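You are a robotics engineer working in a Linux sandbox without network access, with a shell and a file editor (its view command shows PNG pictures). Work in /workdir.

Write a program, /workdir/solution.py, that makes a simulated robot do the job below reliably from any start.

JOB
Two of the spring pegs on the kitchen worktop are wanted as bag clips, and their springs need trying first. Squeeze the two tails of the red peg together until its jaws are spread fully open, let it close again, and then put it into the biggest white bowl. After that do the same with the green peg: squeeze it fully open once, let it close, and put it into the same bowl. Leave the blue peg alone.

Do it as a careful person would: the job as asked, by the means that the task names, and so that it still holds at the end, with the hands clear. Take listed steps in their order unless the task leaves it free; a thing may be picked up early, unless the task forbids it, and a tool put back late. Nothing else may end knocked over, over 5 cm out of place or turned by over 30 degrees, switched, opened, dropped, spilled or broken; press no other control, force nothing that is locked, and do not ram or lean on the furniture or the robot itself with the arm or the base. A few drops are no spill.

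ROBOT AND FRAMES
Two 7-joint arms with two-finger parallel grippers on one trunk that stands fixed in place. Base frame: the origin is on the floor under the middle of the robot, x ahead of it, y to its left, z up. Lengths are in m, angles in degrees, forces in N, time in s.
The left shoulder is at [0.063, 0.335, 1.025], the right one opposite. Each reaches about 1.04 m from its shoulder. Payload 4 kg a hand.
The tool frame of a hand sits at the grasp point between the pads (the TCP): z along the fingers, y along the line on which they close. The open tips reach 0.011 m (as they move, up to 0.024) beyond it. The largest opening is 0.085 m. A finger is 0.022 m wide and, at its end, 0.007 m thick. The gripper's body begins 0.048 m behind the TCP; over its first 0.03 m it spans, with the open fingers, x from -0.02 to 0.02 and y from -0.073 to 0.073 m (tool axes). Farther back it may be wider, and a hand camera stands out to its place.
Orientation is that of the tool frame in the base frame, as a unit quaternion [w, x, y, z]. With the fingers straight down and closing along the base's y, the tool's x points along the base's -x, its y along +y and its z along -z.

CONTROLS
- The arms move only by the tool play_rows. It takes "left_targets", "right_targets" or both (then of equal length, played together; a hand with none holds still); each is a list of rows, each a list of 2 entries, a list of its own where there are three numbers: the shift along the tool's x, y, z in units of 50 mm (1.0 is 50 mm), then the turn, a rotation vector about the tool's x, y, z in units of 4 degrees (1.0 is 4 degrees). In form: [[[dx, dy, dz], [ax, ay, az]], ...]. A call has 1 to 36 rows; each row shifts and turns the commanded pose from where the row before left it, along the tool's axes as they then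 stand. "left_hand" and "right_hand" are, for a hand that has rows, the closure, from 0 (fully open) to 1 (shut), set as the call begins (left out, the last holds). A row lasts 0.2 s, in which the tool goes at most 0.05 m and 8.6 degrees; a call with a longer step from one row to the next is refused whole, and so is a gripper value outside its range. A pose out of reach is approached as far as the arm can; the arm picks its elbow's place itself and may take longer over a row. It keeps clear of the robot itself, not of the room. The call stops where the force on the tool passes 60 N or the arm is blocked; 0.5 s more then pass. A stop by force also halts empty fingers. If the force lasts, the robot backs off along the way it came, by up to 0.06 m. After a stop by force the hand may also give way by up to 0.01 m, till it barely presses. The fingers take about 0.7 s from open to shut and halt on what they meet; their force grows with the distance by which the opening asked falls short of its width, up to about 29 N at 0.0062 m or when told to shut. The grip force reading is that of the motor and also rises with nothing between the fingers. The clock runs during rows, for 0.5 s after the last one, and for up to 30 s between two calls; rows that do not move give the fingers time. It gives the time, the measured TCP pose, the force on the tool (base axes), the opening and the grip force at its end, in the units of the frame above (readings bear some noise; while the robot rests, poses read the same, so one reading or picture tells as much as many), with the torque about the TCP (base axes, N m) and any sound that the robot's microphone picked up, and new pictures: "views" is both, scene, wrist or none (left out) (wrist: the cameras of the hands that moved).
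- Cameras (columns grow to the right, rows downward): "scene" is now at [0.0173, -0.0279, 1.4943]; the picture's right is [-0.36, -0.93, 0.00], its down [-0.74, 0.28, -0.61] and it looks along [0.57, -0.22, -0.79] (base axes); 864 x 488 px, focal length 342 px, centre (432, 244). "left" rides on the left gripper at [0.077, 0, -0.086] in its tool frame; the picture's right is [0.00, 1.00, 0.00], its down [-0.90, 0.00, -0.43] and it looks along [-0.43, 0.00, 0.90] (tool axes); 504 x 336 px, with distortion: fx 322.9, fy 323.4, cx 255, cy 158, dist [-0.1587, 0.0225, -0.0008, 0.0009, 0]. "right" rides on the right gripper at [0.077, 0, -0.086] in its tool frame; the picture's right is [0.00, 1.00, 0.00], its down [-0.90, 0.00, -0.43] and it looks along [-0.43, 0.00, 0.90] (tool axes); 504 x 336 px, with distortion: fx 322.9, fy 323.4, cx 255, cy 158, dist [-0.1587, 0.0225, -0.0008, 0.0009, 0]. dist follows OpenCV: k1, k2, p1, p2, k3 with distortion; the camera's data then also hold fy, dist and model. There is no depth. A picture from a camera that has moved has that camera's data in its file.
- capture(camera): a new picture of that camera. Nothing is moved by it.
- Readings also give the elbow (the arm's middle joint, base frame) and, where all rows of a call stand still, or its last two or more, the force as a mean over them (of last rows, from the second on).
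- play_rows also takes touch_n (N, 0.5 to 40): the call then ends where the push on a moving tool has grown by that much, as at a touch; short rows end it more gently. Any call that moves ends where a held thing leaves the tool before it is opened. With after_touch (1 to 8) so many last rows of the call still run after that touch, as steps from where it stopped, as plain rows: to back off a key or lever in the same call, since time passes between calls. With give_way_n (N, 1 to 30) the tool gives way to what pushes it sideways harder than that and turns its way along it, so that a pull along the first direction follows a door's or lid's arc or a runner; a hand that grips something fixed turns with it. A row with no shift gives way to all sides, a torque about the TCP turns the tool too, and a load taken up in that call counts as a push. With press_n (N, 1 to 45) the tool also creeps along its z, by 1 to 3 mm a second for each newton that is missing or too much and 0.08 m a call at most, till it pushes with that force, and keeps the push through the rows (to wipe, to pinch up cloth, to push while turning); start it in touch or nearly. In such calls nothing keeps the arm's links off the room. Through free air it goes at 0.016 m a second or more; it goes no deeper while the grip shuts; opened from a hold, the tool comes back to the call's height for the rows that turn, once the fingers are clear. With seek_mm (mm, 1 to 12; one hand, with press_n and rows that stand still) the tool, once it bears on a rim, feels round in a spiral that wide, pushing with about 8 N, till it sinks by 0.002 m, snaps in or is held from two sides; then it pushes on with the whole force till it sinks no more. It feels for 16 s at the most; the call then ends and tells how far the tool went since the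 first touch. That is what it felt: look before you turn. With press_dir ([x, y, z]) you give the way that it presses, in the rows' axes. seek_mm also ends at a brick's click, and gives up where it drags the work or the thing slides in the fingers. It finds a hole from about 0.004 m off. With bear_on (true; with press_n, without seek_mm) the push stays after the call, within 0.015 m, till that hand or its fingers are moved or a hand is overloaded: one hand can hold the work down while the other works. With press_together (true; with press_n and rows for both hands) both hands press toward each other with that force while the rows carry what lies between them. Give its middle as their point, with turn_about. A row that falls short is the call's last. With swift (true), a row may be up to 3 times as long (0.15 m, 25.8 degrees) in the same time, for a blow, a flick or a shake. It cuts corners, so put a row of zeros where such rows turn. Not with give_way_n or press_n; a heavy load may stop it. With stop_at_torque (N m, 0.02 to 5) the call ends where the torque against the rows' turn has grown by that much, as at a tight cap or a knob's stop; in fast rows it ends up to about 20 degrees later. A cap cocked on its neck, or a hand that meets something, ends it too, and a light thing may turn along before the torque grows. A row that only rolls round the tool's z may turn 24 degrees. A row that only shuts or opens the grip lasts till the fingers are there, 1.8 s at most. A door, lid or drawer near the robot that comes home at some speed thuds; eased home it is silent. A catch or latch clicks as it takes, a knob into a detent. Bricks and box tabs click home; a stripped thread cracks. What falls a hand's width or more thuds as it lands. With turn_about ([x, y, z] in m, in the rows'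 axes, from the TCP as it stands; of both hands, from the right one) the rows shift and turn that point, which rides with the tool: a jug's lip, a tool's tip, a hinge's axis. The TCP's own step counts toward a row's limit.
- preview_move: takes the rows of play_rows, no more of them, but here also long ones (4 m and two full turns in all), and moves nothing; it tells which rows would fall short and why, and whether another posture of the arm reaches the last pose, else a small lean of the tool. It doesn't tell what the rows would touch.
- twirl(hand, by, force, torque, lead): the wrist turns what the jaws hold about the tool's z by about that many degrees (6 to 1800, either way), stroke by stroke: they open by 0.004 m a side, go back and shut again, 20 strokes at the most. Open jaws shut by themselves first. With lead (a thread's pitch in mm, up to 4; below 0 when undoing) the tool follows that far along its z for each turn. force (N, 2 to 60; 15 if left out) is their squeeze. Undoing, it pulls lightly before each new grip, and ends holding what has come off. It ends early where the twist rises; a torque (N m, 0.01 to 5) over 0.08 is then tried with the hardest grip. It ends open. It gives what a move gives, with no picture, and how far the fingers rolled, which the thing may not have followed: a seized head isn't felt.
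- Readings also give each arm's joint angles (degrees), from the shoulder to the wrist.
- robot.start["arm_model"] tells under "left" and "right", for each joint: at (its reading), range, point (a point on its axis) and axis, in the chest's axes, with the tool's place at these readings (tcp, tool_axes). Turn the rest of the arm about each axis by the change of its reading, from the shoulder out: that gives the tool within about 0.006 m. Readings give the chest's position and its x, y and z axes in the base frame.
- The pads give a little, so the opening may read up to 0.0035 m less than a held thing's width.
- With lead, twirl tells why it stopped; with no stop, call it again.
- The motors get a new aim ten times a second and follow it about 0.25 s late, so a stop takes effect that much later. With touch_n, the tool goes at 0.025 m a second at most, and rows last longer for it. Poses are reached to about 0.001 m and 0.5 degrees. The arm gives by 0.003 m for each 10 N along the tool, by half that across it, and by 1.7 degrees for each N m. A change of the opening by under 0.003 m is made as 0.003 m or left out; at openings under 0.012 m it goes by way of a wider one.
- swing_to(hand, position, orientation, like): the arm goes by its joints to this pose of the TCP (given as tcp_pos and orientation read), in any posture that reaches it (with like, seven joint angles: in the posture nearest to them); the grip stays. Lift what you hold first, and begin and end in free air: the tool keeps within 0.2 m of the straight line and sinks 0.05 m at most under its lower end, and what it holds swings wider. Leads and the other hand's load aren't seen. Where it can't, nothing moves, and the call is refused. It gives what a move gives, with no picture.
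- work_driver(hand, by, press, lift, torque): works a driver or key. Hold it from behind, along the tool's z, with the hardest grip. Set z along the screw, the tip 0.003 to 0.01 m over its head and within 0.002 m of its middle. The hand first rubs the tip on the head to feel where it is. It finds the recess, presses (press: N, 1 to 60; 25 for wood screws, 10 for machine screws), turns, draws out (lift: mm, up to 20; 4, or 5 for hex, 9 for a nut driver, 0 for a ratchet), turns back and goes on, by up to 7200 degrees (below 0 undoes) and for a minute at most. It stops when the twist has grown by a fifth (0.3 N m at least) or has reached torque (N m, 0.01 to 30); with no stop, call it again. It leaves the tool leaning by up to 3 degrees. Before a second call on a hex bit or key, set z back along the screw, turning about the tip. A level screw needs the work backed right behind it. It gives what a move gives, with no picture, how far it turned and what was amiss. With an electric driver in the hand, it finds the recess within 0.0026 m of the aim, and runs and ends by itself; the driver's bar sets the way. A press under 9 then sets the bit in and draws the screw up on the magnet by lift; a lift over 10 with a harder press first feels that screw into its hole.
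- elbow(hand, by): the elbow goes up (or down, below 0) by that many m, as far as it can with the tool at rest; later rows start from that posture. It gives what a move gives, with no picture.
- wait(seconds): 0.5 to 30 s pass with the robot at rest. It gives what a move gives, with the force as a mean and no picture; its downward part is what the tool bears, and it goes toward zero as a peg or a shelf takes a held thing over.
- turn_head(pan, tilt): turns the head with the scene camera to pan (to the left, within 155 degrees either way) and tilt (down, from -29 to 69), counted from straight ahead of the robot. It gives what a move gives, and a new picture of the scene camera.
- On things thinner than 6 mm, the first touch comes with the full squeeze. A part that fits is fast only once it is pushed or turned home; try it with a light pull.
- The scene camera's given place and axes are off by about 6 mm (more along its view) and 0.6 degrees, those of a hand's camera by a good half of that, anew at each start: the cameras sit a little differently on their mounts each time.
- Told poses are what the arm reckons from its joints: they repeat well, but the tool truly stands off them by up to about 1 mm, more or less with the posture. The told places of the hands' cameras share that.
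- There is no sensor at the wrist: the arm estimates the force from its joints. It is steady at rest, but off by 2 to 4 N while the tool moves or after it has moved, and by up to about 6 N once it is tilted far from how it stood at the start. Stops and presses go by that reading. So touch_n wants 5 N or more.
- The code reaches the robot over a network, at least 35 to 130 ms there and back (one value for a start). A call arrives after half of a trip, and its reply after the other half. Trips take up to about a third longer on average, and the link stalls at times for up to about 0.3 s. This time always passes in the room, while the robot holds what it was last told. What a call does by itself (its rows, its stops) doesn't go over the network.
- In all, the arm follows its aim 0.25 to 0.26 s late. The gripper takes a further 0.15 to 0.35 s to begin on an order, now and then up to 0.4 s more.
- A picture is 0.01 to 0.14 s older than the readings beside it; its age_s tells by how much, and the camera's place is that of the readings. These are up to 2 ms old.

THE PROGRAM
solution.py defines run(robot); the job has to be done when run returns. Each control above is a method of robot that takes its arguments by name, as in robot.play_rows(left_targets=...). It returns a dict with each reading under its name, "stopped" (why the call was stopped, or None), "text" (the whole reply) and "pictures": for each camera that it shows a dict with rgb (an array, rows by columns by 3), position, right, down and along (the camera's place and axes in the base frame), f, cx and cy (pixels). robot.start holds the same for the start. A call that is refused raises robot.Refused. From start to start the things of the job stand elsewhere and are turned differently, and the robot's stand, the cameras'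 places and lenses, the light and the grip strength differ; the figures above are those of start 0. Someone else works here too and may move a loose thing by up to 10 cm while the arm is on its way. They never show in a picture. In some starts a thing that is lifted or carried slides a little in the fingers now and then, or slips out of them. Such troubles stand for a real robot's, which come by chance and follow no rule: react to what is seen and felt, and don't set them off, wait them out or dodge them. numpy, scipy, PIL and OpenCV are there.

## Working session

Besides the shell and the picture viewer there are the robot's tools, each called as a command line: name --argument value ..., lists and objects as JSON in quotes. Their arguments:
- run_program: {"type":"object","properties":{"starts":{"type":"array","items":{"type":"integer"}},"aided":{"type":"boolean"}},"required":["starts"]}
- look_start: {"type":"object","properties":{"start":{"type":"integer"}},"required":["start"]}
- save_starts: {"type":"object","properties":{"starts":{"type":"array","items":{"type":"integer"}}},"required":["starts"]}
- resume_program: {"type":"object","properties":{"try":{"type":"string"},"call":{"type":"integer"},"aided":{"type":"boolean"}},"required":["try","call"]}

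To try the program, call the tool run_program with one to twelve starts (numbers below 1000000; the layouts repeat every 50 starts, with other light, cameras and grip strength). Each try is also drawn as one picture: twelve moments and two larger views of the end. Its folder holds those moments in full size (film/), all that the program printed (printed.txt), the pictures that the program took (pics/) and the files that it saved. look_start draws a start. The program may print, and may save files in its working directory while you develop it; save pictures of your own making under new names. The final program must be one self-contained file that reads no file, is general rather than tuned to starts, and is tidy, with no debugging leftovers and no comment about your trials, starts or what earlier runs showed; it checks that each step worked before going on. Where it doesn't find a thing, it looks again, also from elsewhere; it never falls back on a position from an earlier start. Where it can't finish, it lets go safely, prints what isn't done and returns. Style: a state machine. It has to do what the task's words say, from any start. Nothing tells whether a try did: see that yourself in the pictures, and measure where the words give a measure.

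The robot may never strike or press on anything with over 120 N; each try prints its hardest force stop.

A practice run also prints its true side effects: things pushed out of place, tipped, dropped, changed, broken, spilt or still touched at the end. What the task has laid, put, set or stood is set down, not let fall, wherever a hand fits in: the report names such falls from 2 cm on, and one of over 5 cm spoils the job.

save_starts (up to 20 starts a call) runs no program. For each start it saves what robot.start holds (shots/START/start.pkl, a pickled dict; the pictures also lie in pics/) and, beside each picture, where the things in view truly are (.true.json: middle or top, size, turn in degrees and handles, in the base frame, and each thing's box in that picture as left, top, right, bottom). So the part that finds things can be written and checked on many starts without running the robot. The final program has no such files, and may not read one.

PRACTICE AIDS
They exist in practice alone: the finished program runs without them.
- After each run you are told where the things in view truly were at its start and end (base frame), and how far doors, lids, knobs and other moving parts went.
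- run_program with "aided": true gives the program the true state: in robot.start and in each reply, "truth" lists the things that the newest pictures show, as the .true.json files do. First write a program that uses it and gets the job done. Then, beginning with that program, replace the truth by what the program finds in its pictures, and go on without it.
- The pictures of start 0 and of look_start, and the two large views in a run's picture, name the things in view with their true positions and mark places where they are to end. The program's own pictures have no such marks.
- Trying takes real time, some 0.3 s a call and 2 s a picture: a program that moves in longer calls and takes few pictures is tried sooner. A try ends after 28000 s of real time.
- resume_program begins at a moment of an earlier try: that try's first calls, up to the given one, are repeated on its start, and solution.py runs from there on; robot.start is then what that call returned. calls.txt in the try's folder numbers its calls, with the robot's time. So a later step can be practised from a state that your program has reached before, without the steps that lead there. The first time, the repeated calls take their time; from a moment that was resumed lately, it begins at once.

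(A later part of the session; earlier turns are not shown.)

```bash
cd /workdir && ls && wc -l src/*.py && cat src/a_base.py src/b_view.py
```

```text
__pycache__
build.sh
dev
pics
runs
shots
solution.py
src
start0
  111 src/a_base.py
  127 src/b_view.py
  124 src/c_pegs.py
  190 src/d_map.py
  227 src/e_plan.py
  101 src/f_arm.py
  342 src/g_job.py
 1222 total
"""Try the springs of the red and the green peg, then put both into the biggest white bowl.

The hand cameras survey the worktop. The pegs and the bowl are fitted with shape models, and
everything else becomes a height map by carving away the space through which bare worktop is
seen. Grasps and paths are chosen against that map. A state machine (class Job) does the steps
and checks each of them before it goes on.

A pose is an array (x, y, z, lean_x, lean_y, spin): the place of the TCP, the lean of the
fingers from straight down toward the base's x and y, and the heading of the tool's x (degrees).
"""
import functools
import itertools
from dataclasses import dataclass, replace

import cv2
import numpy as np
from scipy import ndimage, optimize
from scipy.spatial.transform import Rotation

WORKTOP_Z = 0.91
UP = np.array([0.0, 0.0, 1.0])
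SIDE = {"left": 1, "right": -1}

# A peg is two levers, each a flat piece with this outline. Its x runs from the pivot toward the
# tails. It lies on its side, with the pivot upright, unless a fall has rolled it onto its back.
LEVER = np.array([(-0.0275, 0.0042), (0.0345, 0.0110), (0.0345, 0.0087), (0.002, 0.0), (-0.0275, 0.0)])
PEG_HEIGHT = 0.011
PEG_MIDDLE = 0.0035
FULL_SPREAD = 24.0

# Round things: the colour, radius and height of the top to look for, and the discs (radius,
# height) that the thing fills. White vessels are measured, starting from the sizes listed.
STEAMER = ("grey", 0.112, 0.165), ((0.113, 0.175), (0.08, 0.2), (0.025, 0.22))
BOTTLE = ("yellow", 0.017, 0.169), ((0.029, 0.13), (0.02, 0.175))
VESSEL_SIZES = (0.085, 0.07), (0.042, 0.033), (0.042, 0.085), (0.06, 0.055)
BOWL_FLOOR_RADIUS, BOWL_FLOOR_HEIGHT = 0.03, 0.007
LOW_THINGS, TALL_THINGS = 0.035, 0.42

# The gripper.
FULL_OPENING = 0.085
PAD_HALF_WIDTH = 0.011
PAD_THICKNESS = 0.007
WRIST_BEHIND_TCP = 0.3095

# The left arm; the right one is its mirror image.
SHOULDER = np.array([0.06, 0.332, 1.025])
UPPER_ARM, FOREARM, WRIST_REACH = 0.4208, 0.3143, 0.726


# ---------------------------------------------------------------------------------- geometry

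def heading(degrees):
    return np.array([np.cos(np.radians(degrees)), np.sin(np.radians(degrees)), 0.0])


def wrap(degrees):
    return (degrees + 180.0) % 360.0 - 180.0


def lean_rotation(lean):
    lean = np.radians(lean)
    return Rotation.from_rotvec(np.stack([lean[..., 1], -lean[..., 0], 0 * lean[..., 0]], -1))


def attitude(pose):
    """The tool's rotation at a pose, or at each of an array of poses."""
    pose = np.asarray(pose, float)
    turns = np.stack([np.full_like(pose[..., 5], 180.0), pose[..., 5]], -1)
    return lean_rotation(pose[..., 3:5]) * Rotation.from_euler("xz", turns, degrees=True)


def to_pose(position, rotation):
    fingers = rotation.apply([0, 0, 1])
    angle = np.degrees(np.arccos(np.clip(-fingers[..., 2:], -1, 1)))
    lean = angle * fingers[..., :2] / (np.linalg.norm(fingers[..., :2], axis=-1, keepdims=True) + 1e-12)
    x_axis = lean_rotation(lean).inv().apply(rotation.apply([1, 0, 0]))
    spin = np.degrees(np.arctan2(x_axis[..., 1:2], x_axis[..., :1]))
    return np.concatenate([position, lean, spin], -1)


def measured_pose(reply, hand):
    w, x, y, z = reply[hand + "_orientation"]
    return to_pose(np.array(reply[hand + "_tcp_pos"], float), Rotation.from_quat([x, y, z, w]))


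def tip_reach(opening):
    """How far the fingertips stand beyond the TCP; they swing forward as they close."""
    return np.sqrt(0.0575 ** 2 - (opening / 2 - 0.0057) ** 2) - 0.033


@functools.cache
def hand_balls(opening):
    """The hand and wrist as balls (x, y, z, radius) in the tool's frame."""
    tip, half = tip_reach(opening), opening / 2
    balls = []
    for side in (-1, 1):
        for x in (-0.0075, 0.0, 0.0075):
            balls += [(x, side * (half + 0.0035), tip - back, 0.004) for back in (0.0035, 0.012, 0.022, 0.032)]
            balls += [(0.8 * x, side * (half + 0.0095), tip - back, 0.005) for back in (0.011, 0.021, 0.031)]
        for x in (-0.008, 0.008):
            balls += [(x, side * (half + 0.010), tip - 0.045, 0.012), (x, side * (half / 2 + 0.015), -0.045, 0.012)]
        for part in np.linspace(0, 1, 4):
            balls.append((0, side * ((half + 0.022) * (1 - part) + 0.054 * part),
                          (tip - 0.048) * (1 - part) - 0.066 * part, 0.013))
        balls.append((0, side * 0.022, -0.075, 0.024))
    balls += [(0, 0, z, 0.040) for z in (-0.115, -0.14, -0.17, -0.20, -0.23)]
    balls += [(0, 0, -0.27, 0.055), (0, 0, -WRIST_BEHIND_TCP, 0.062)]
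    balls += [(0.078, 0, -0.097, 0.022), (0.05, 0, -0.11, 0.012)]
    balls += [(0.056, y, -0.149, 0.022) for y in (-0.03, 0.0, 0.03)]
    return np.array(balls)


# ------------------------------------------------------------------------------------ vision

def sample(image, pixels, outside=0.0):
    """Bilinear values of an image at an array of (column, row)."""
    where = np.moveaxis(pixels[..., ::-1], -1, 0)
    return ndimage.map_coordinates(image, where, order=1, cval=outside)


def disc(radius):
    return cv2.getStructuringElement(cv2.MORPH_ELLIPSE, (2 * radius + 1,) * 2)


def ramp(values, low, high):
    return np.clip((values - low) / (high - low), 0, 1)


class View:
    """A picture with its geometry, and with its colours sorted out against the worktop's wood."""

    def __init__(self, reply, camera, mount_error=(0, 0, 0)):
        picture = reply["pictures"][camera]
        self.camera = camera
        self.rgb = np.asarray(picture["rgb"])
        self.shape = self.rgb.shape[:2]
        self.position = np.array(picture["position"], float)
        self.axes = np.array([picture["right"], picture["down"], picture["along"]], float)
        self.focal = np.array([picture["f"], picture.get("fy", picture["f"])])
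        self.centre = np.array([picture["cx"], picture["cy"]]) - 0.5
        self.distortion = np.array(picture.get("dist", np.zeros(5)), float)
        self.unhidden = np.ones(self.shape, np.uint8)
        if camera in SIDE:
            pose = measured_pose(reply, camera)
            self.tcp, self.tool, self.opening = pose[:3], attitude(pose), reply[camera + "_width"]
            self.position += self.tool.apply(mount_error)
            self._hide_fingers()
        self._sort_colours()

    def _hide_fingers(self):
        half, tip = self.opening / 2, tip_reach(self.opening)
        for side in (-1, 1):
            for box in (((-0.012, 0.012), (half - 0.001, half + 0.008), (tip + 0.001, tip - 0.04)),
                        ((-0.012, 0.012), (half, half + 0.015), (tip - 0.005, tip - 0.04)),
                        ((-0.02, 0.02), (half - 0.002, half + 0.036), (tip - 0.034, tip - 0.06)),
                        ((-0.015, 0.015), (half + 0.02, 0.075), (tip - 0.046, -0.07))):
                corners = np.array(list(itertools.product(*box))) * (1, side, 1)
                outline = cv2.convexHull(np.int32(self.project(self.from_tool(corners))))
                cv2.fillConvexPoly(self.unhidden, outline, 0)

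    def _sort_colours(self):
        log = np.log(cv2.GaussianBlur(self.rgb.astype(np.float32), (0, 0), 0.8) + 8)
        light = log.mean(2)
        warmth = log[..., 0] - log[..., 2]
        tint = (log[..., 0] + log[..., 2]) / 2 - log[..., 1]
        brown = (warmth > 0.38) & (warmth < 1.1) & (abs(tint + 0.05) < 0.12) & (light > 3.9) & (self.unhidden > 0)
        wood = [np.median(a[brown]) for a in (light, warmth, tint)] if brown.mean() > 0.02 else (4.8, 0.58, -0.05)
        light, warmth, tint = light - wood[0], warmth - wood[1], tint - wood[2]
        shade_free = warmth + 0.25 * np.maximum(light, -0.2)
        bare = (shade_free > -0.15) & (shade_free < 0.3) & (abs(tint) < 0.06) & (light > -1.3)
        bare = cv2.morphologyEx(np.uint8(bare), cv2.MORPH_CLOSE, disc(1)) & self.unhidden
        self.wood = cv2.morphologyEx(bare, cv2.MORPH_OPEN, disc(6))
        steps = [ndimage.gaussian_filter(warmth, 1.0, order=order) for order in ((0, 1), (1, 0))]
        self.outlines = np.uint8(np.hypot(*steps) > 0.06)
        redness, blueness = warmth / 2 + tint, tint - warmth / 2
        self.colour = {"red": ramp(redness, 0.2, 0.7) * (tint > 0.1),
                       "green": ramp(-redness, 0.3, 0.8) * (tint < -0.1) * (blueness < 0.35),
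                       "blue": ramp(blueness, 0.42, 0.8) * (tint > -0.2),
                       "yellow": ramp(-blueness, 0.25, 0.55) * (abs(redness - 0.15) < 0.35) * (light > -0.6),
                       "white": ramp(-warmth, 0.17, 0.33) * (light > -0.35) * (abs(tint) < 0.15) * (warmth > -0.95),
                       "grey": ramp(-warmth, 0.2, 0.4) * (abs(tint) < 0.15) * (warmth > -0.95)}

    def project(self, points):
        """Pixels of base-frame points; points far out of view land outside the picture."""
        local = (points - self.position) @ self.axes.T
        depth = np.maximum(local[..., 2], 1e-3)
        x, y = np.clip(local[..., 0] / depth, -1.3, 1.3), np.clip(local[..., 1] / depth, -1.0, 1.0)
        k1, k2, p1, p2, k3 = self.distortion
        r2 = x * x + y * y
        scale = 1 + r2 * (k1 + r2 * (k2 + r2 * k3))
        bent = np.stack([x * scale + 2 * p1 * x * y + p2 * (r2 + 2 * x * x),
                         y * scale + 2 * p2 * x * y + p1 * (r2 + 2 * y * y)], -1)
        return bent * self.focal + self.centre

    def on_level(self, pixels, z):
        """Where the rays through these pixels meet the level z."""
        flat = ((np.asarray(pixels, float) - self.centre) / self.focal).reshape(-1, 1, 2)
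        flat = cv2.undistortPointsIter(flat, np.eye(3), self.distortion, None, None,
                                       (cv2.TERM_CRITERIA_COUNT, 15, 0))[:, 0]
        rays = np.c_[flat, np.ones(len(flat))] @ self.axes
        points = self.position + rays * ((z - self.position[2]) / np.minimum(rays[:, 2:], -0.05))
        return points.reshape(np.shape(pixels)[:-1] + (3,))

    def lookup(self, image, points):
        """The image's values where these points show; 0 for those outside the picture."""
        column, row = np.moveaxis(np.rint(self.project(points)).astype(int), -1, 0)
        inside = (column >= 0) & (column < self.shape[1]) & (row >= 0) & (row < self.shape[0])
        return image[row * inside, column * inside] * inside

    def from_tool(self, points):
        return self.tcp + self.tool.apply(points)


def mount_error(views):
    """The shift of a hand camera on its mount (tool axes), from the outline of the open pads."""
    view = views[0]
    light = np.mean([np.log(v.rgb.mean(2) + 20.0) for v in views], 0)
    half, tip = view.opening / 2, tip_reach(view.opening) - 0.001
    far, near, steps = -0.0106, 0.0086, np.linspace(0.1, 0.9, 14)[:, None]
    edges = []
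    for side in (-1, 1):
        corners = np.array([(far, half, tip - 0.03), (far, half, tip), (near, half, tip),
                            (near, half + 0.006, tip)]) * (1, side, 1)
        for a, b in zip(corners, corners[1:]):
            edges.append(view.from_tool((a + steps * (b - a))[::side]))
    edges = np.array(edges)

    def contrast(shift, blur):
        pixels = view.project(edges - view.tool.apply(shift)[..., None, None, :])
        along = pixels[..., -1:, :] - pixels[..., :1, :]
        outward = along[..., ::-1] * (-1, 1) / np.linalg.norm(along, axis=-1, keepdims=True)
        return (sample(light, pixels + blur * outward) - sample(light, pixels - blur * outward)).mean((-1, -2))

    best = np.zeros(3)
    for span, blur in ((0.012, 3.0), (0.003, 1.5), (0.001, 1.0)):
        shifts = best + np.array(list(itertools.product(np.linspace(-span, span, 13), repeat=3)))
        best = shifts[np.argmax(-contrast(shifts, blur))]
    return best
```

```bash
cd /workdir && cat src/c_pegs.py src/d_map.py
```

```text
@dataclass
class Peg:
    """A peg: its pivot, the heading of its tails, its jaws' angle and how well it fits the pictures."""
    pivot: np.ndarray
    yaw: float
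    on_back: bool = False
    spread: float = 0.0
    fit: float = 1.0

    def place(self, points):
        """Base-frame places of points (x, y, height) given in the peg's frame."""
        cos, sin, _ = heading(self.yaw)
        return points @ np.array([[cos, sin, 0], [-sin, cos, 0], [0, 0, 1]]) + (*self.pivot, WORKTOP_Z)

    def levers(self):
        """The corners of its two levers."""
        cos, sin, _ = heading(self.spread / 2)
        x, y = np.tile(LEVER @ [[cos, -sin], [sin, cos]], (2, 1)).T
        x, y, z = np.array([x, x]), np.array([y, -y]), np.repeat([[0.002, PEG_HEIGHT]] * 2, len(LEVER), 1)
        if self.on_back:
            y, z = z - 0.0065, y + np.interp(x, *LEVER[:2].T)
        return self.place(np.stack([x, y, z], -1))

    def shift_from(self, other):
        """The farthest that any part of it lies from where the other has it."""
        return np.linalg.norm(self.levers() - other.levers(), axis=-1).max()


class PegPatch:
    """A view's colour round one place, laid flat on the level of a peg's top."""
    CELL, SIZE, Z = 0.0005, 200, WORKTOP_Z + PEG_HEIGHT

    def __init__(self, view, colour, centre, in_sight=None):
        self.camera, self.origin = view.position, np.asarray(centre[:2]) - self.CELL * self.SIZE / 2
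        steps = np.arange(self.SIZE) * self.CELL
        x, y = np.meshgrid(self.origin[0] + steps, self.origin[1] + steps)
        points = np.stack([x, y, np.full_like(x, self.Z)], -1)
        pixels = np.float32(view.project(points))
        self.valid = np.float32(cv2.remap(view.unhidden, pixels, None, cv2.INTER_NEAREST))
        if in_sight is not None:
            self.valid *= in_sight[cell_of(points)]
        self.seen = cv2.remap(np.float32(view.colour[colour]), pixels, None, cv2.INTER_LINEAR) * self.valid

    def draw(self, peg):
        """The peg's silhouette in this patch."""
        rays = peg.levers() - self.camera
        flat = self.camera[:2] + rays[..., :2] * (self.Z - self.camera[2]) / rays[..., 2:]
        image = np.zeros((self.SIZE, self.SIZE), np.uint8)
        for corners in np.int32((flat - self.origin) / self.CELL * 16):
            cv2.fillConvexPoly(image, cv2.convexHull(corners), 255, cv2.LINE_8, 4)
        return cv2.GaussianBlur(np.float32(image) / 255, (0, 0), 1.5)

    def compare(self, peg):
        """How alike the picture and the drawn peg are (0 to 1), and what part of the peg is in view."""
        whole = self.draw(peg)
        drawn = whole * self.valid
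        alike = (drawn * self.seen).sum() / np.sqrt((drawn ** 2).sum() * (self.seen ** 2).sum() + 1.0)
        return float(alike), float(drawn.sum() / (whole.sum() + 1.0))


def fit_peg(patch, guess, free=3):
    """Fit a peg's place and heading (free=3), or the spread of its jaws too (free=4)."""
    def moved(change):
        change = np.r_[change, np.zeros(4 - free)]
        return replace(guess, pivot=guess.pivot + change[:2] / 1000, yaw=wrap(guess.yaw + change[2]),
                       spread=guess.spread + change[3])

    best = optimize.minimize(
        lambda p: -patch.compare(moved(p))[0], np.zeros(free), method="Nelder-Mead",
        options={"initial_simplex": np.r_[np.zeros((1, free)), np.diag([2.0, 2.0, 4.0, 6.0][:free])],
                 "xatol": 0.15, "fatol": 2e-3})
    return replace(moved(best.x), fit=-best.fun)


def pegs_in(view, colour):
    """Pegs of this colour that show whole in one view, the best first."""
    mask = cv2.morphologyEx(np.uint8(view.colour[colour] > 0.4) & view.unhidden, cv2.MORPH_CLOSE, disc(3))
    count, labels, stats, _ = cv2.connectedComponentsWithStats(mask)
    found = []
    for label in range(1, count):
        if not 25 < stats[label, cv2.CC_STAT_AREA] < 12000:
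            continue
        points = view.on_level(np.argwhere(labels == label)[:, ::-1], WORKTOP_Z + 0.008)[:, :2]
        middle = points.mean(0)
        axes = np.linalg.svd(points - middle, full_matrices=False)[2]
        length, width = np.ptp((points - middle) @ axes.T, axis=0)
        if not (0.048 < length < 0.085 and width < 0.036):
            continue
        patch = PegPatch(view, colour, middle)
        yaw = np.degrees(np.arctan2(axes[0, 1], axes[0, 0]))
        guesses = [Peg(middle, yaw + turn, on_back) for turn in (0, 180) for on_back in (False, True)]
        peg = max((fit_peg(patch, guess) for guess in guesses), key=lambda p: p.fit)
        if peg.fit > 0.75 and patch.compare(peg)[1] > 0.8:
            found.append(peg)
    return sorted(found, key=lambda p: -p.fit)


def find_peg(views, colour):
    """The peg of this colour that the views agree on best, or None."""
    found = [peg for view in views for peg in pegs_in(view, colour)]
    best, most = None, 1.2
    while found:
        first = max(found, key=lambda p: p.fit)
        alike = [p for p in found if p.shift_from(first) < 0.01]
        found = [p for p in found if p.shift_from(first) >= 0.01]
        peg = replace(first, pivot=np.median([p.pivot for p in alike], 0),
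                      yaw=first.yaw + np.median([wrap(p.yaw - first.yaw) for p in alike]))
        scores = np.array([PegPatch(view, colour, peg.pivot).compare(peg)[0] for view in views])
        support = ramp(scores, 0.55, 1.0).sum()
        if support > most:
            best, most = replace(peg, fit=support), support
    return best


def refind_peg(view, colour, peg, in_sight):
    """The peg as a closer view shows it: as it was if it is hidden, None if it is gone."""
    patch = PegPatch(view, colour, peg.pivot, in_sight)
    if patch.compare(peg)[1] < 0.5:
        return peg
    peg = fit_peg(patch, peg)
    better = [p for p in pegs_in(view, colour) if p.fit > max(peg.fit + 0.02, 0.85)] if peg.fit < 0.92 else []
    return better[0] if better else peg if peg.fit > 0.8 else None


# ------------------------------------------------------------------------------------- the map

CELL = 0.0025
GRID_X, GRID_Y = np.arange(0.36, 1.08, CELL), np.arange(-0.52, 0.56, CELL)
GRID = np.stack(np.meshgrid(GRID_X, GRID_Y, indexing="ij"), -1)


def level(height):
    """The map's cells as points at this height over the worktop."""
    return np.dstack([GRID, np.full(GRID.shape[:2], WORKTOP_Z + height)])


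def cell_of(points):
    """The index of the map's cell under each point."""
    cell = np.clip(np.rint((points[..., :2] - GRID[0, 0]) / CELL).astype(int), 0, np.array(GRID.shape[:2]) - 1)
    return cell[..., 0], cell[..., 1]


def share_of(views, colour, height):
    """For each cell at this height, the share of the views that show the colour there."""
    points = level(height)
    shown = sum(v.lookup(v.colour[colour] * v.unhidden, points) for v in views)
    return shown / (sum(v.lookup(v.unhidden, points).astype(float) for v in views) + 0.7)


@dataclass
class Rim:
    """A level circle: the rim of a bowl or the edge of a lid."""
    centre: np.ndarray
    radius: float
    height: float
    fit: float = 0.0

    def ring(self, outward=0.0):
        angles = np.linspace(0, 2 * np.pi, 60, endpoint=False)
        circle = np.c_[np.cos(angles), np.sin(angles)] * (self.radius + outward)
        return np.c_[circle + self.centre, np.full(60, WORKTOP_Z + self.height)]

    def radii(self):
        """The distance of each of the map's cells from the middle."""
        return np.linalg.norm(GRID - self.centre, axis=-1)


def rim_contrast(views, colour, rim, gap):
    """How much more of the colour there is just inside a rim than just outside, where it shows."""
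    total = count = 0.0
    rings = np.array([rim.ring(-gap), rim.ring(gap)])
    for view in views:
        pixels = view.project(rings)
        shows = sample(view.unhidden, pixels).min(0)
        inner, outer = sample(view.colour[colour], pixels)
        total += shows @ (inner - outer)
        count += shows.sum()
    return total / (count + 5)


def fit_rim(views, colour, guess, free=4):
    """Fit a rim's middle (free=2), or its middle, radius and height (free=4)."""
    def moved(change):
        change = np.r_[change, np.zeros(4 - free)]
        return Rim(rim.centre + change[:2], rim.radius + change[2], rim.height + change[3])

    rim = guess
    views = [v for v in views if v.lookup(v.unhidden, guess.ring()).any()]
    for gap in (0.007, 0.003):
        best = optimize.minimize(
            lambda p: -rim_contrast(views, colour, moved(p), gap), np.zeros(free), method="Nelder-Mead",
            options={"initial_simplex": np.r_[np.zeros((1, free)), np.eye(free) * gap * 1.5],
                     "xatol": 4e-4, "fatol": 2e-3})
        rim = moved(best.x)
    rim.fit = -best.fun
    return rim


def find_rim(views, colour, radius, height, where, free=2):
    """The round top of this colour and about this size that fits best, with its middle in where."""
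    inner, outer = np.pad(disc(round(radius / CELL)), 5), disc(round(radius / CELL) + 5)
    kernel = inner / inner.sum() - 0.5 * (outer > inner) / (outer > inner).sum()
    match = cv2.filter2D(share_of(views, colour, height), -1, kernel) * where
    return fit_rim(views, colour, Rim(GRID[np.unravel_index(match.argmax(), match.shape)], radius, height), free)


def find_white_vessels(views, where):
    """The white bowls and cups, the biggest first."""
    vessels = []
    for radius, height in VESSEL_SIZES:
        rim = find_rim(views, "white", radius, height, where, free=4)
        if rim.fit > 0.3 and 0.015 < rim.height < 0.12 and 0.03 < rim.radius < 0.11:
            vessels.append(rim)
            where = where & (rim.radii() > rim.radius + 0.03)
    return sorted(vessels, key=lambda rim: -rim.radius)


def find_worktop(views):
    """The cells of the worktop: the hull of those where wood is seen."""
    wood = sum(v.lookup(v.wood, level(0)).astype(int) for v in views) > 0
    labels = ndimage.label(wood)[0]
    cells = np.argwhere(labels == np.bincount(labels[wood]).argmax())
    hull = cv2.fillConvexPoly(np.zeros(wood.shape, np.uint8), cv2.convexHull(np.int32(cells[:, ::-1])), 1)
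    return cv2.erode(hull, disc(3)) > 0


def uncarved(views, cells, height, least=1):
    """Those of the cells where no view sees bare wood through this height, without small specks."""
    points = level(height)[cells]
    left = cells.copy()
    left[cells] = sum(v.lookup(v.wood, points).astype(int) for v in views) == 0
    return cv2.morphologyEx(np.uint8(left), cv2.MORPH_OPEN, disc(least)) > 0


def grown(cells, by):
    return cv2.dilate(np.uint8(cells), disc(round(by / CELL))) > 0


def peg_cells(peg):
    outline = cv2.convexHull(np.int32((peg.levers()[..., :2].reshape(-1, 2) - GRID[0, 0])[:, ::-1] / CELL * 16))
    return cv2.fillConvexPoly(np.zeros(GRID.shape[:2], np.uint8), outline, 255, cv2.LINE_AA, 4) > 200


class Obstacles:
    """Distances to what stands in a height map."""

    def __init__(self, heights):
        heights = np.where(heights > PEG_HEIGHT, np.ceil(heights / 0.005 - 1e-6) * 0.005, heights)
        self.tops = np.unique(heights[heights > 0])
        self.plans = np.stack([ndimage.distance_transform_edt(heights < top) * CELL - CELL / 2 for top in self.tops], -1)
        self.plans = np.float32(np.maximum(self.plans, 0))

    def distance(self, points):
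        above = np.maximum(np.float32(points[..., 2:] - WORKTOP_Z) - np.float32(self.tops), 0)
        return np.sqrt((self.plans[cell_of(points)] ** 2 + above ** 2).min(-1))


class Room:
    """What stands on the worktop: the pegs, the biggest white bowl, and a height map of the rest."""

    def __init__(self, views):
        self.worktop = find_worktop(views)
        self.pegs = {colour: find_peg(views, colour) for colour in ("red", "green", "blue")}
        steamer, bottle = (find_rim(views, *top, self.worktop) for top, _ in (STEAMER, BOTTLE))
        vessels = find_white_vessels(views, grown(self.worktop, 0.05) & (steamer.radii() > steamer.radius))
        self.bowl = vessels[0] if vessels else None
        self.complete = bool(vessels) and min(steamer.fit, bottle.fit) > 0.25
        self.tops = steamer, bottle, vessels

        low = uncarved(views, self.worktop, PEG_HEIGHT)
        for rim in vessels:
            low &= rim.radii() > rim.radius + 0.015
        for peg in filter(None, self.pegs.values()):
            low &= ~grown(peg_cells(peg), 0.01)
        tall = uncarved(views, uncarved(views, low, 0.12), 0.22, least=8)
        handles = uncarved(views, steamer.radii() < steamer.radius + 0.03, steamer.height - 0.01)
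        parts = [(low, LOW_THINGS), (grown(tall, 0.01), TALL_THINGS), (handles, steamer.height)]
        parts += [(rim.radii() < rim.radius, rim.height) for rim in vessels[1:]]
        for rim, (_, discs) in ((steamer, STEAMER), (bottle, BOTTLE)):
            parts += [(rim.radii() < radius, height) for radius, height in discs]
        self.heights = np.max([cells * height for cells, height in parts], 0)

    def height_map(self, pegs=()):
        """The heights of the bowl (hollow, in five steps), these pegs and all the rest."""
        radii = self.bowl.radii()
        wall = np.ceil(np.interp(radii, [BOWL_FLOOR_RADIUS + 0.015, self.bowl.radius], [0, 5])) / 5
        parts = [self.heights, wall * self.bowl.height * (radii < self.bowl.radius)]
        return np.max(parts + [peg_cells(peg) * PEG_HEIGHT * (1 + peg.on_back) for peg in pegs], 0)

    def obstacles(self, without=None):
        """Everything but the peg of that colour."""
        return Obstacles(self.height_map([peg for colour, peg in self.pegs.items() if peg and colour != without]))

    def in_sight(self, view):
        """The cells that the view shows with nothing but pegs in the way."""
        cells = view.lookup(view.unhidden, level(0)) > 0
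        ground = level(0)[cells]
        rays = ground + np.linspace(0.001, 0.95, 60)[:, None, None] * (view.position - ground)
        heights = np.maximum(self.heights, self.bowl.height * (self.bowl.radii() < self.bowl.radius))
        cells[cells] = (WORKTOP_Z + cv2.dilate(heights, disc(2))[cell_of(rays)] < rays[..., 2]).all(0)
        return cells

    def surprises(self, view, in_sight):
        """The cells that the map has bare, and where the view shows the outline of something but a peg."""
        pegs = np.uint8(sum(view.colour[colour] for colour in self.pegs) > 0.3)
        outlines = view.outlines & (cv2.dilate(pegs | (view.unhidden == 0), disc(9)) == 0)
        return in_sight & self.worktop & (view.lookup(outlines, level(0)) > 0)

    def in_bowl(self, view, colour):
        """Whether the view shows a peg of this colour on the bottom of the bowl."""
        points = level(0.015)[self.bowl.radii() < 0.6 * self.bowl.radius]
        return view.lookup(view.colour[colour] * view.unhidden, points).sum() * CELL ** 2 > 1.5e-4
```

```bash
cd /workdir && cat src/e_plan.py src/f_arm.py
```

```text
# ------------------------------------------------------------------------------------ planning

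TIP_GAP = 0.0015
HOVER = 0.085
TAILS, JAWS = 0.032, -0.011


@dataclass(frozen=True)
class Grip:
    """A way to hold a peg: where along it, and the hand's turn, pitch and roll against it."""
    along: float
    twist: float
    pitch: float
    roll: float = 0.0
    margin: float = 0.006

    def spans(self):
        """The middle and width of the peg between the pads, and how wide the fingers must be open."""
        side = np.c_[np.linspace(*LEVER[:2], 32), np.zeros(32)]
        outline = np.r_[side, side * (1, -1, 1)] - (self.along, 0, 0)
        x, y, _ = Rotation.from_euler("z", -self.twist, degrees=True).apply(outline).T
        swept = PEG_HEIGHT * np.tan(np.radians(self.pitch))
        y = y[(x > min(0, -swept) - PAD_HALF_WIDTH - 0.003) & (x < max(0, -swept) + PAD_HALF_WIDTH + 0.003)]
        return (y.max() + y.min()) / 2, np.ptp(y)

    @property
    def opening(self):
        return round(min(self.spans[1] + 2 * self.margin, FULL_OPENING), 3)

    @property
    def lengthwise(self):
        return abs(abs(self.twist) - 90) < 45

    @property
    def width(self):
        """About the width at which the fingers come to rest."""
        return 0.06 if self.lengthwise else 0.012

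    @property
    def light_hold(self):
        """The opening that holds a peg by its tails and leaves it mostly shut; None for a firm grip."""
        if self.along > 0 and not self.lengthwise:
            return 2 * np.interp(self.along + 0.01, *LEVER[:2].T) - 0.004
        return None

    @property
    def cost(self):
        """What it is less sure than a straight grip from above, in metres of clearance."""
        askew = abs((self.twist + 45) % 90 - 45)
        return (1e-4 * abs(self.pitch) + 4e-4 * abs(self.roll) + 1.5e-4 * askew
                + 0.003 * self.lengthwise + 0.002 * (self.along < JAWS) + (0.006 - self.margin))


def grip_family(alongs, twists, pitches, rolls, margins):
    twists = [wrap(t + flip) for t in twists for flip in (0, 180)]
    return [Grip(*g) for g in itertools.product(alongs, twists, pitches, rolls, margins)]


SQUEEZE_GRIPS = grip_family([TAILS], [0], range(-45, 46, 5), (-6, 0, 6), (0.006, 0.0035))
BOWL_GRIPS = grip_family([JAWS], [0], range(-45, 46, 5), (-6, 0, 6), (0.006, 0.0035))
EASY_GRIPS = grip_family([TAILS, JAWS], [0], range(-30, 31, 10), [0], [0.006])
ROLLING_GRIPS = grip_family([PEG_MIDDLE], [90], range(-20, 21, 10), [0], [0.008])
FETCH_GRIPS = (grip_family([-0.02, JAWS, 0.018, TAILS], range(-30, 31, 10), range(-60, 61, 10), (-12, -6, 0, 6, 12), [0.004])
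               + grip_family([PEG_MIDDLE], (75, 82, 90, 98, 105), range(-60, 61, 10), [0], [0.006]))


def grip_poses(peg, grips, floor=0.0):
    """The poses in which the pads' lower edges stand on both sides of the peg, just over the floor."""
    along, twist, pitch, roll, middle, opening, width = np.array(
        [(g.along, g.twist, g.pitch, g.roll, g.spans[0], g.opening, g.width) for g in grips]).T
    turns = np.c_[peg.yaw + twist, roll, -pitch]
    rotation = Rotation.from_euler("ZXY", turns, degrees=True) * Rotation.from_euler("x", np.pi)
    x_axis, y_axis, z_axis = np.moveaxis(rotation.as_matrix(), -1, 0)
    x, back = np.meshgrid(np.linspace(-PAD_HALF_WIDTH, PAD_HALF_WIDTH, 12), np.linspace(0, 0.024, 13))
    pad = x.reshape(-1, 1, 1) * x_axis + (tip_reach(width) - back.reshape(-1, 1))[..., None] * z_axis
    lowest = pad[..., 2].min(0)
    biting = (pad[..., 2] < lowest + PEG_HEIGHT - TIP_GAP)[..., None]
    position = peg.place(np.c_[along, 0 * along, 0 * along]) - (pad * biting).sum(0) / biting.sum(0) - middle[:, None] * y_axis
    position[:, 2] = WORKTOP_Z + floor + TIP_GAP - lowest + abs(y_axis[:, 2]) * (opening / 2 + PAD_THICKNESS)
    return to_pose(position, rotation)


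def arm_points(hand, poses):
    """Where the shoulder, elbow and wrist are at these poses, with the elbow up."""
    shoulder = SHOULDER * (1, SIDE[hand], 1)
    wrist = poses[..., :3] - attitude(poses).apply([0, 0, WRIST_BEHIND_TCP])
    span = np.linalg.norm(wrist - shoulder, axis=-1, keepdims=True)
    outward = (wrist - shoulder) / span
    upward = (UP - outward * outward[..., 2:]) / np.sqrt(1 - outward[..., 2:] ** 2)
    along = np.minimum((span ** 2 + UPPER_ARM ** 2 - FOREARM ** 2) / (2 * span), UPPER_ARM)
    return shoulder, shoulder + along * outward + np.sqrt(UPPER_ARM ** 2 - along ** 2) * upward, wrist


def wrist_roll(hand, poses):
    """The tool's spin from the arm's own heading."""
    away = poses[..., :2] - SHOULDER[:2] * (1, SIDE[hand])
    return abs(poses[..., 5] - np.degrees(np.arctan2(away[..., 1], away[..., 0])))


def reachable(hand, poses):
    shoulder, elbow, wrist = arm_points(hand, poses)
    bend = ((wrist - elbow) * (poses[..., :3] - wrist)).sum(-1) / (FOREARM * WRIST_BEHIND_TCP)
    return ((np.linalg.norm(wrist - shoulder, axis=-1) <= WRIST_REACH) & (bend > np.cos(np.radians(110)))
            & (wrist[..., 0] > 0.28) & (SIDE[hand] * wrist[..., 1] > -0.2) & (wrist_roll(hand, poses) < 125))


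def leant_to_reach(hand, poses):
    """The poses, with the fingers leant away from the shoulder as far as the arm's reach demands."""
    poses = np.array(poses, float)
    for _ in range(25):
        shoulder, _, wrist = arm_points(hand, poses)
        far = np.linalg.norm(wrist - shoulder, axis=-1, keepdims=True) > WRIST_REACH - 0.001
        if not far.any():
            break
        poses[..., 3:5] += 2.5 * far * (wrist - shoulder)[..., :2] / WRIST_REACH
    return poses


def clearance(obstacles, hand, poses, opening, load=np.zeros((0, 4))):
    """The least gap round the hand, its load (balls in the tool's frame) and the forearm at each pose."""
    balls = np.r_[hand_balls(opening), load]
    centres = poses[:, None, :3] + np.einsum("nij,bj->nbi", attitude(poses).as_matrix(), balls[:, :3])
    _, elbow, wrist = arm_points(hand, poses)
    forearm = wrist[:, None] + np.linspace(0.2, 1, 5)[:, None] * (elbow - wrist)[:, None]
    centres, radii = np.concatenate([centres, forearm], 1), np.r_[balls[:, 3], np.full(5, 0.06)]
    over_worktop = (centres[..., 2] - WORKTOP_Z - radii)[:, radii > 0.01]
    return np.minimum((obstacles.distance(centres) - radii).min(1), over_worktop.min(1))


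def backed_off(hand, poses, slant, distance):
    """The poses drawn back, straight up (slant=0), along the fingers (slant=1) or in between."""
    poses = np.array(poses, float)
    way = (1 - slant) * UP - slant * attitude(poses).apply([0, 0, 1])
    poses[..., :3] += way / np.linalg.norm(way, axis=-1, keepdims=True) * distance
    return leant_to_reach(hand, poses)


@dataclass
class Move:
    """A hand's way down to a peg that lies there or is to lie there."""
    hand: str
    grip: Grip
    peg: Peg
    slant: float
    clearance: float
    worth: float
    floor: float = 0.0

    def pose(self):
        return grip_poses(self.peg, [self.grip], self.floor)[0]

    def hover(self, distance=HOVER):
        return backed_off(self.hand, self.pose(), self.slant, distance)


def moves_to(obstacles, hand, peg, grips, floor=0.0):
    """The ways in which the hand can come down to the peg with one of these grips, the best first."""
    poses = grip_poses(peg, grips, floor)
    costs = np.array([g.cost for g in grips]) + 5e-5 * np.maximum(wrist_roll(hand, poses) - 60, 0)
    openings = np.array([g.opening for g in grips])

    def gaps(poses, chosen):
        result = np.full(len(poses), -1.0)
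        chosen = chosen & reachable(hand, poses)
        for opening in np.unique(openings[chosen]):
            alike = chosen & (openings == opening)
            result[alike] = clearance(obstacles, hand, poses[alike], opening)
        return result

    at_peg = gaps(poses, np.ones(len(grips), bool))
    worth = np.minimum(at_peg, 0.02) - costs
    promising = (at_peg > -0.01) & (worth >= np.sort(worth)[-150:][0])
    moves = []
    for slant in (1.0, 0.5, 0.0):
        hovers = backed_off(hand, poses, slant, HOVER)
        least = np.min([at_peg] + [gaps(poses + part * (hovers - poses), promising) for part in (0.15, 0.35, 0.65, 1)], 0)
        moves += [Move(hand, grips[i], peg, slant, least[i], min(least[i], 0.02) - costs[i] + 2e-4 * slant, floor)
                  for i in np.flatnonzero(promising & (least > -0.01))]
    return sorted(moves, key=lambda move: -move.worth)


def set_downs(obstacles, hand, grips, middle, floor=0.0):
    """The ways to lay a peg that is held in one of these grips with its middle there, the best first."""
    pegs = [Peg(middle - PEG_MIDDLE * heading(yaw)[:2], yaw) for yaw in range(-180, 180, 20)]
    moves = [move for peg in pegs for move in moves_to(obstacles, hand, peg, grips, floor) if move.clearance > 0.003]
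    return sorted(moves, key=lambda move: -move.worth)


def stepped(waypoints, step, turn=8):
    """Poses along the straight legs between the waypoints, at most a step and a turn apart."""
    poses = [waypoints[0]]
    for a, b in zip(waypoints, waypoints[1:]):
        change = b - a
        count = max(np.linalg.norm(change[:3]) / step, (np.linalg.norm(change[3:5]) + abs(change[5])) / turn, 1)
        poses += list(np.linspace(a, b, int(np.ceil(count)) + 1)[1:])
    return np.array(poses)


def find_route(obstacles, hand, start, goal, opening, load=np.zeros((0, 4))):
    """Waypoints from start to goal: as low a way as stays well clear of everything, or None."""
    def raised(pose, slant, height):
        rise = (1 - slant) - slant * attitude(pose).apply([0, 0, 1])[2]
        return backed_off(hand, pose, slant, max(WORKTOP_Z + height - pose[2], 0) / rise)

    def in_front(pose):
        return leant_to_reach(hand, np.r_[min(pose[0], 0.46), pose[1:]])

    routes = [[start, goal]]
    for height, detour, out, into in itertools.product((0.12, 0.16, 0.21, 0.26, 0.31), (False, True), (0, 1), (1, 0)):
        up, down = raised(start, out, height), raised(goal, into, height)
        routes.append([start, up] + [in_front(up), in_front(down)] * detour + [down, goal])
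    ends = clearance(obstacles, hand, np.array([start, goal]), opening, load)
    best, most = None, -0.012
    for route in routes:
        poses = stepped(route, 0.01)
        far = np.linalg.norm(poses[:, None, :3] - [start[:3], goal[:3]], axis=-1)
        wanted = np.minimum((ends - 0.003 + 0.15 * far).min(1), 0.025)
        gaps = clearance(obstacles, hand, poses, opening, load)
        spare = (gaps - wanted).min()
        if spare >= 0:
            return route[1:]
        if spare > most and gaps.min() > min(ends.min() - 0.002, 0.004):
            best, most = route[1:], spare
    return best


# -------------------------------------------------------------------------------------- motion

# Poses of the left hand, well above everything that stands on the worktop.
PARK = (0.36, 0.44, 1.2, 10, 0, 0)
PARK_POSTURE = [-20, 0, 0, 80, 0, 90, 20]
LOOKOUTS = [(0.48, 0.36, 1.2, 52, -8, -8), (0.48, 0.22, 1.2, 36, -5, -10), (0.48, 0.08, 1.2, 54, -8, -10),
            (0.62, 0.10, 1.2, 33, -10, -20), (0.74, 0.02, 1.2, 46, -15, -20), (0.80, 0.17, 1.2, 50, -8, -10),
            (0.72, 0.30, 1.2, 38, -8, -10)]
LOOKOUT_SHIFTS = [(0, 0, 0, 0, 0, 0), (-0.04, 0.05, 0, -4, 4, 8), (-0.03, -0.05, 0, 0, -4, -10)]


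class Trouble(Exception):
    """A step did not go as planned."""


def rows_along(poses):
    turns = attitude(poses)
    shifts = turns[:-1].inv().apply(np.diff(poses[:, :3], axis=0)) / 0.05
    twists = (turns[:-1].inv() * turns[1:]).as_rotvec(degrees=True) / 4
    return np.stack([shifts, twists], 1).tolist()


class Arm:
    def __init__(self, robot, hand):
        self.robot, self.hand, self.reply = robot, hand, robot.start
        self.mount_error = None

    @property
    def pose(self):
        return measured_pose(self.reply, self.hand)

    @property
    def width(self):
        return self.reply[self.hand + "_width"]

    def own(self, pose):
        """This arm's counterpart of a pose of the left one."""
        side = SIDE[self.hand]
        return np.array(pose, float) * (1, side, 1, 1, side, side)

    def parked(self):
        return np.linalg.norm(self.pose[:3] - self.own(PARK)[:3]) < 0.02

    def swing_to_park(self):
        x, y, z, w = attitude(self.own(PARK)).as_quat().tolist()
        self.reply = self.robot.swing_to(hand=self.hand, position=self.own(PARK)[:3].tolist(),
                                         orientation=[w, x, y, z], like=PARK_POSTURE)

    def play(self, rows, opening=None, **options):
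        """Play rows, in as many calls as it takes. Gives the reason if they were stopped."""
        if opening is not None:
            options[self.hand + "_hand"] = 1 - opening / FULL_OPENING
        for first in range(0, len(rows), 36):
            self.reply = self.robot.play_rows(**{self.hand + "_targets": rows[first:first + 36]}, **options)
            if self.reply["stopped"]:
                break
        return self.reply["stopped"]

    def can_follow(self, waypoints):
        rows = rows_along(stepped([self.pose, *waypoints], 0.05))
        if len(rows) > 36:
            rows = rows_along(stepped([self.pose, *waypoints], 0.15, 24))
        return self.hand + " hand would fall short" not in self.robot.preview_move(**{self.hand + "_targets": rows})

    def go(self, waypoints, step=0.025, **options):
        stopped = self.play(rows_along(stepped([self.pose, *waypoints], step)), **options)
        if stopped:
            raise Trouble(f"the {self.hand} arm was stopped: {stopped}")
        if np.linalg.norm(self.pose[:3] - waypoints[-1][:3]) > 0.006:
            raise Trouble(f"the {self.hand} arm fell short")

    def feel(self, goal, force, step):
        """Go slowly toward the goal, as far as a touch. Gives the distance that is left."""
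        stopped = self.play(rows_along(stepped([self.pose, goal], step)), touch_n=force)
        if stopped and "left the tool" in stopped:
            raise Trouble(f"the {self.hand} hand has lost its hold")
        return np.linalg.norm(self.pose[:3] - goal[:3])

    def grip(self, opening):
        self.play([[[0, 0, 0], [0, 0, 0]]], opening)

    def picture(self):
        """The reply of a moment at rest, with a picture from the hand's camera."""
        self.play([[[0, 0, 0], [0, 0, 0]]], views="wrist")
        return self.reply

    def view(self):
        return View(self.picture(), self.hand, self.mount_error)

    def tour(self, shift):
        """Views from the lookouts, starting and ending at the parking place."""
        replies = []
        for lookout in LOOKOUTS:
            self.go([self.own(np.add(lookout, shift))], step=0.04, opening=FULL_OPENING, views="wrist")
            replies.append(self.reply)
        self.go([self.own(PARK)], step=0.04)
        if self.mount_error is None:
            self.mount_error = mount_error([View(reply, self.hand) for reply in replies])
        return [View(reply, self.hand, self.mount_error) for reply in replies]
```

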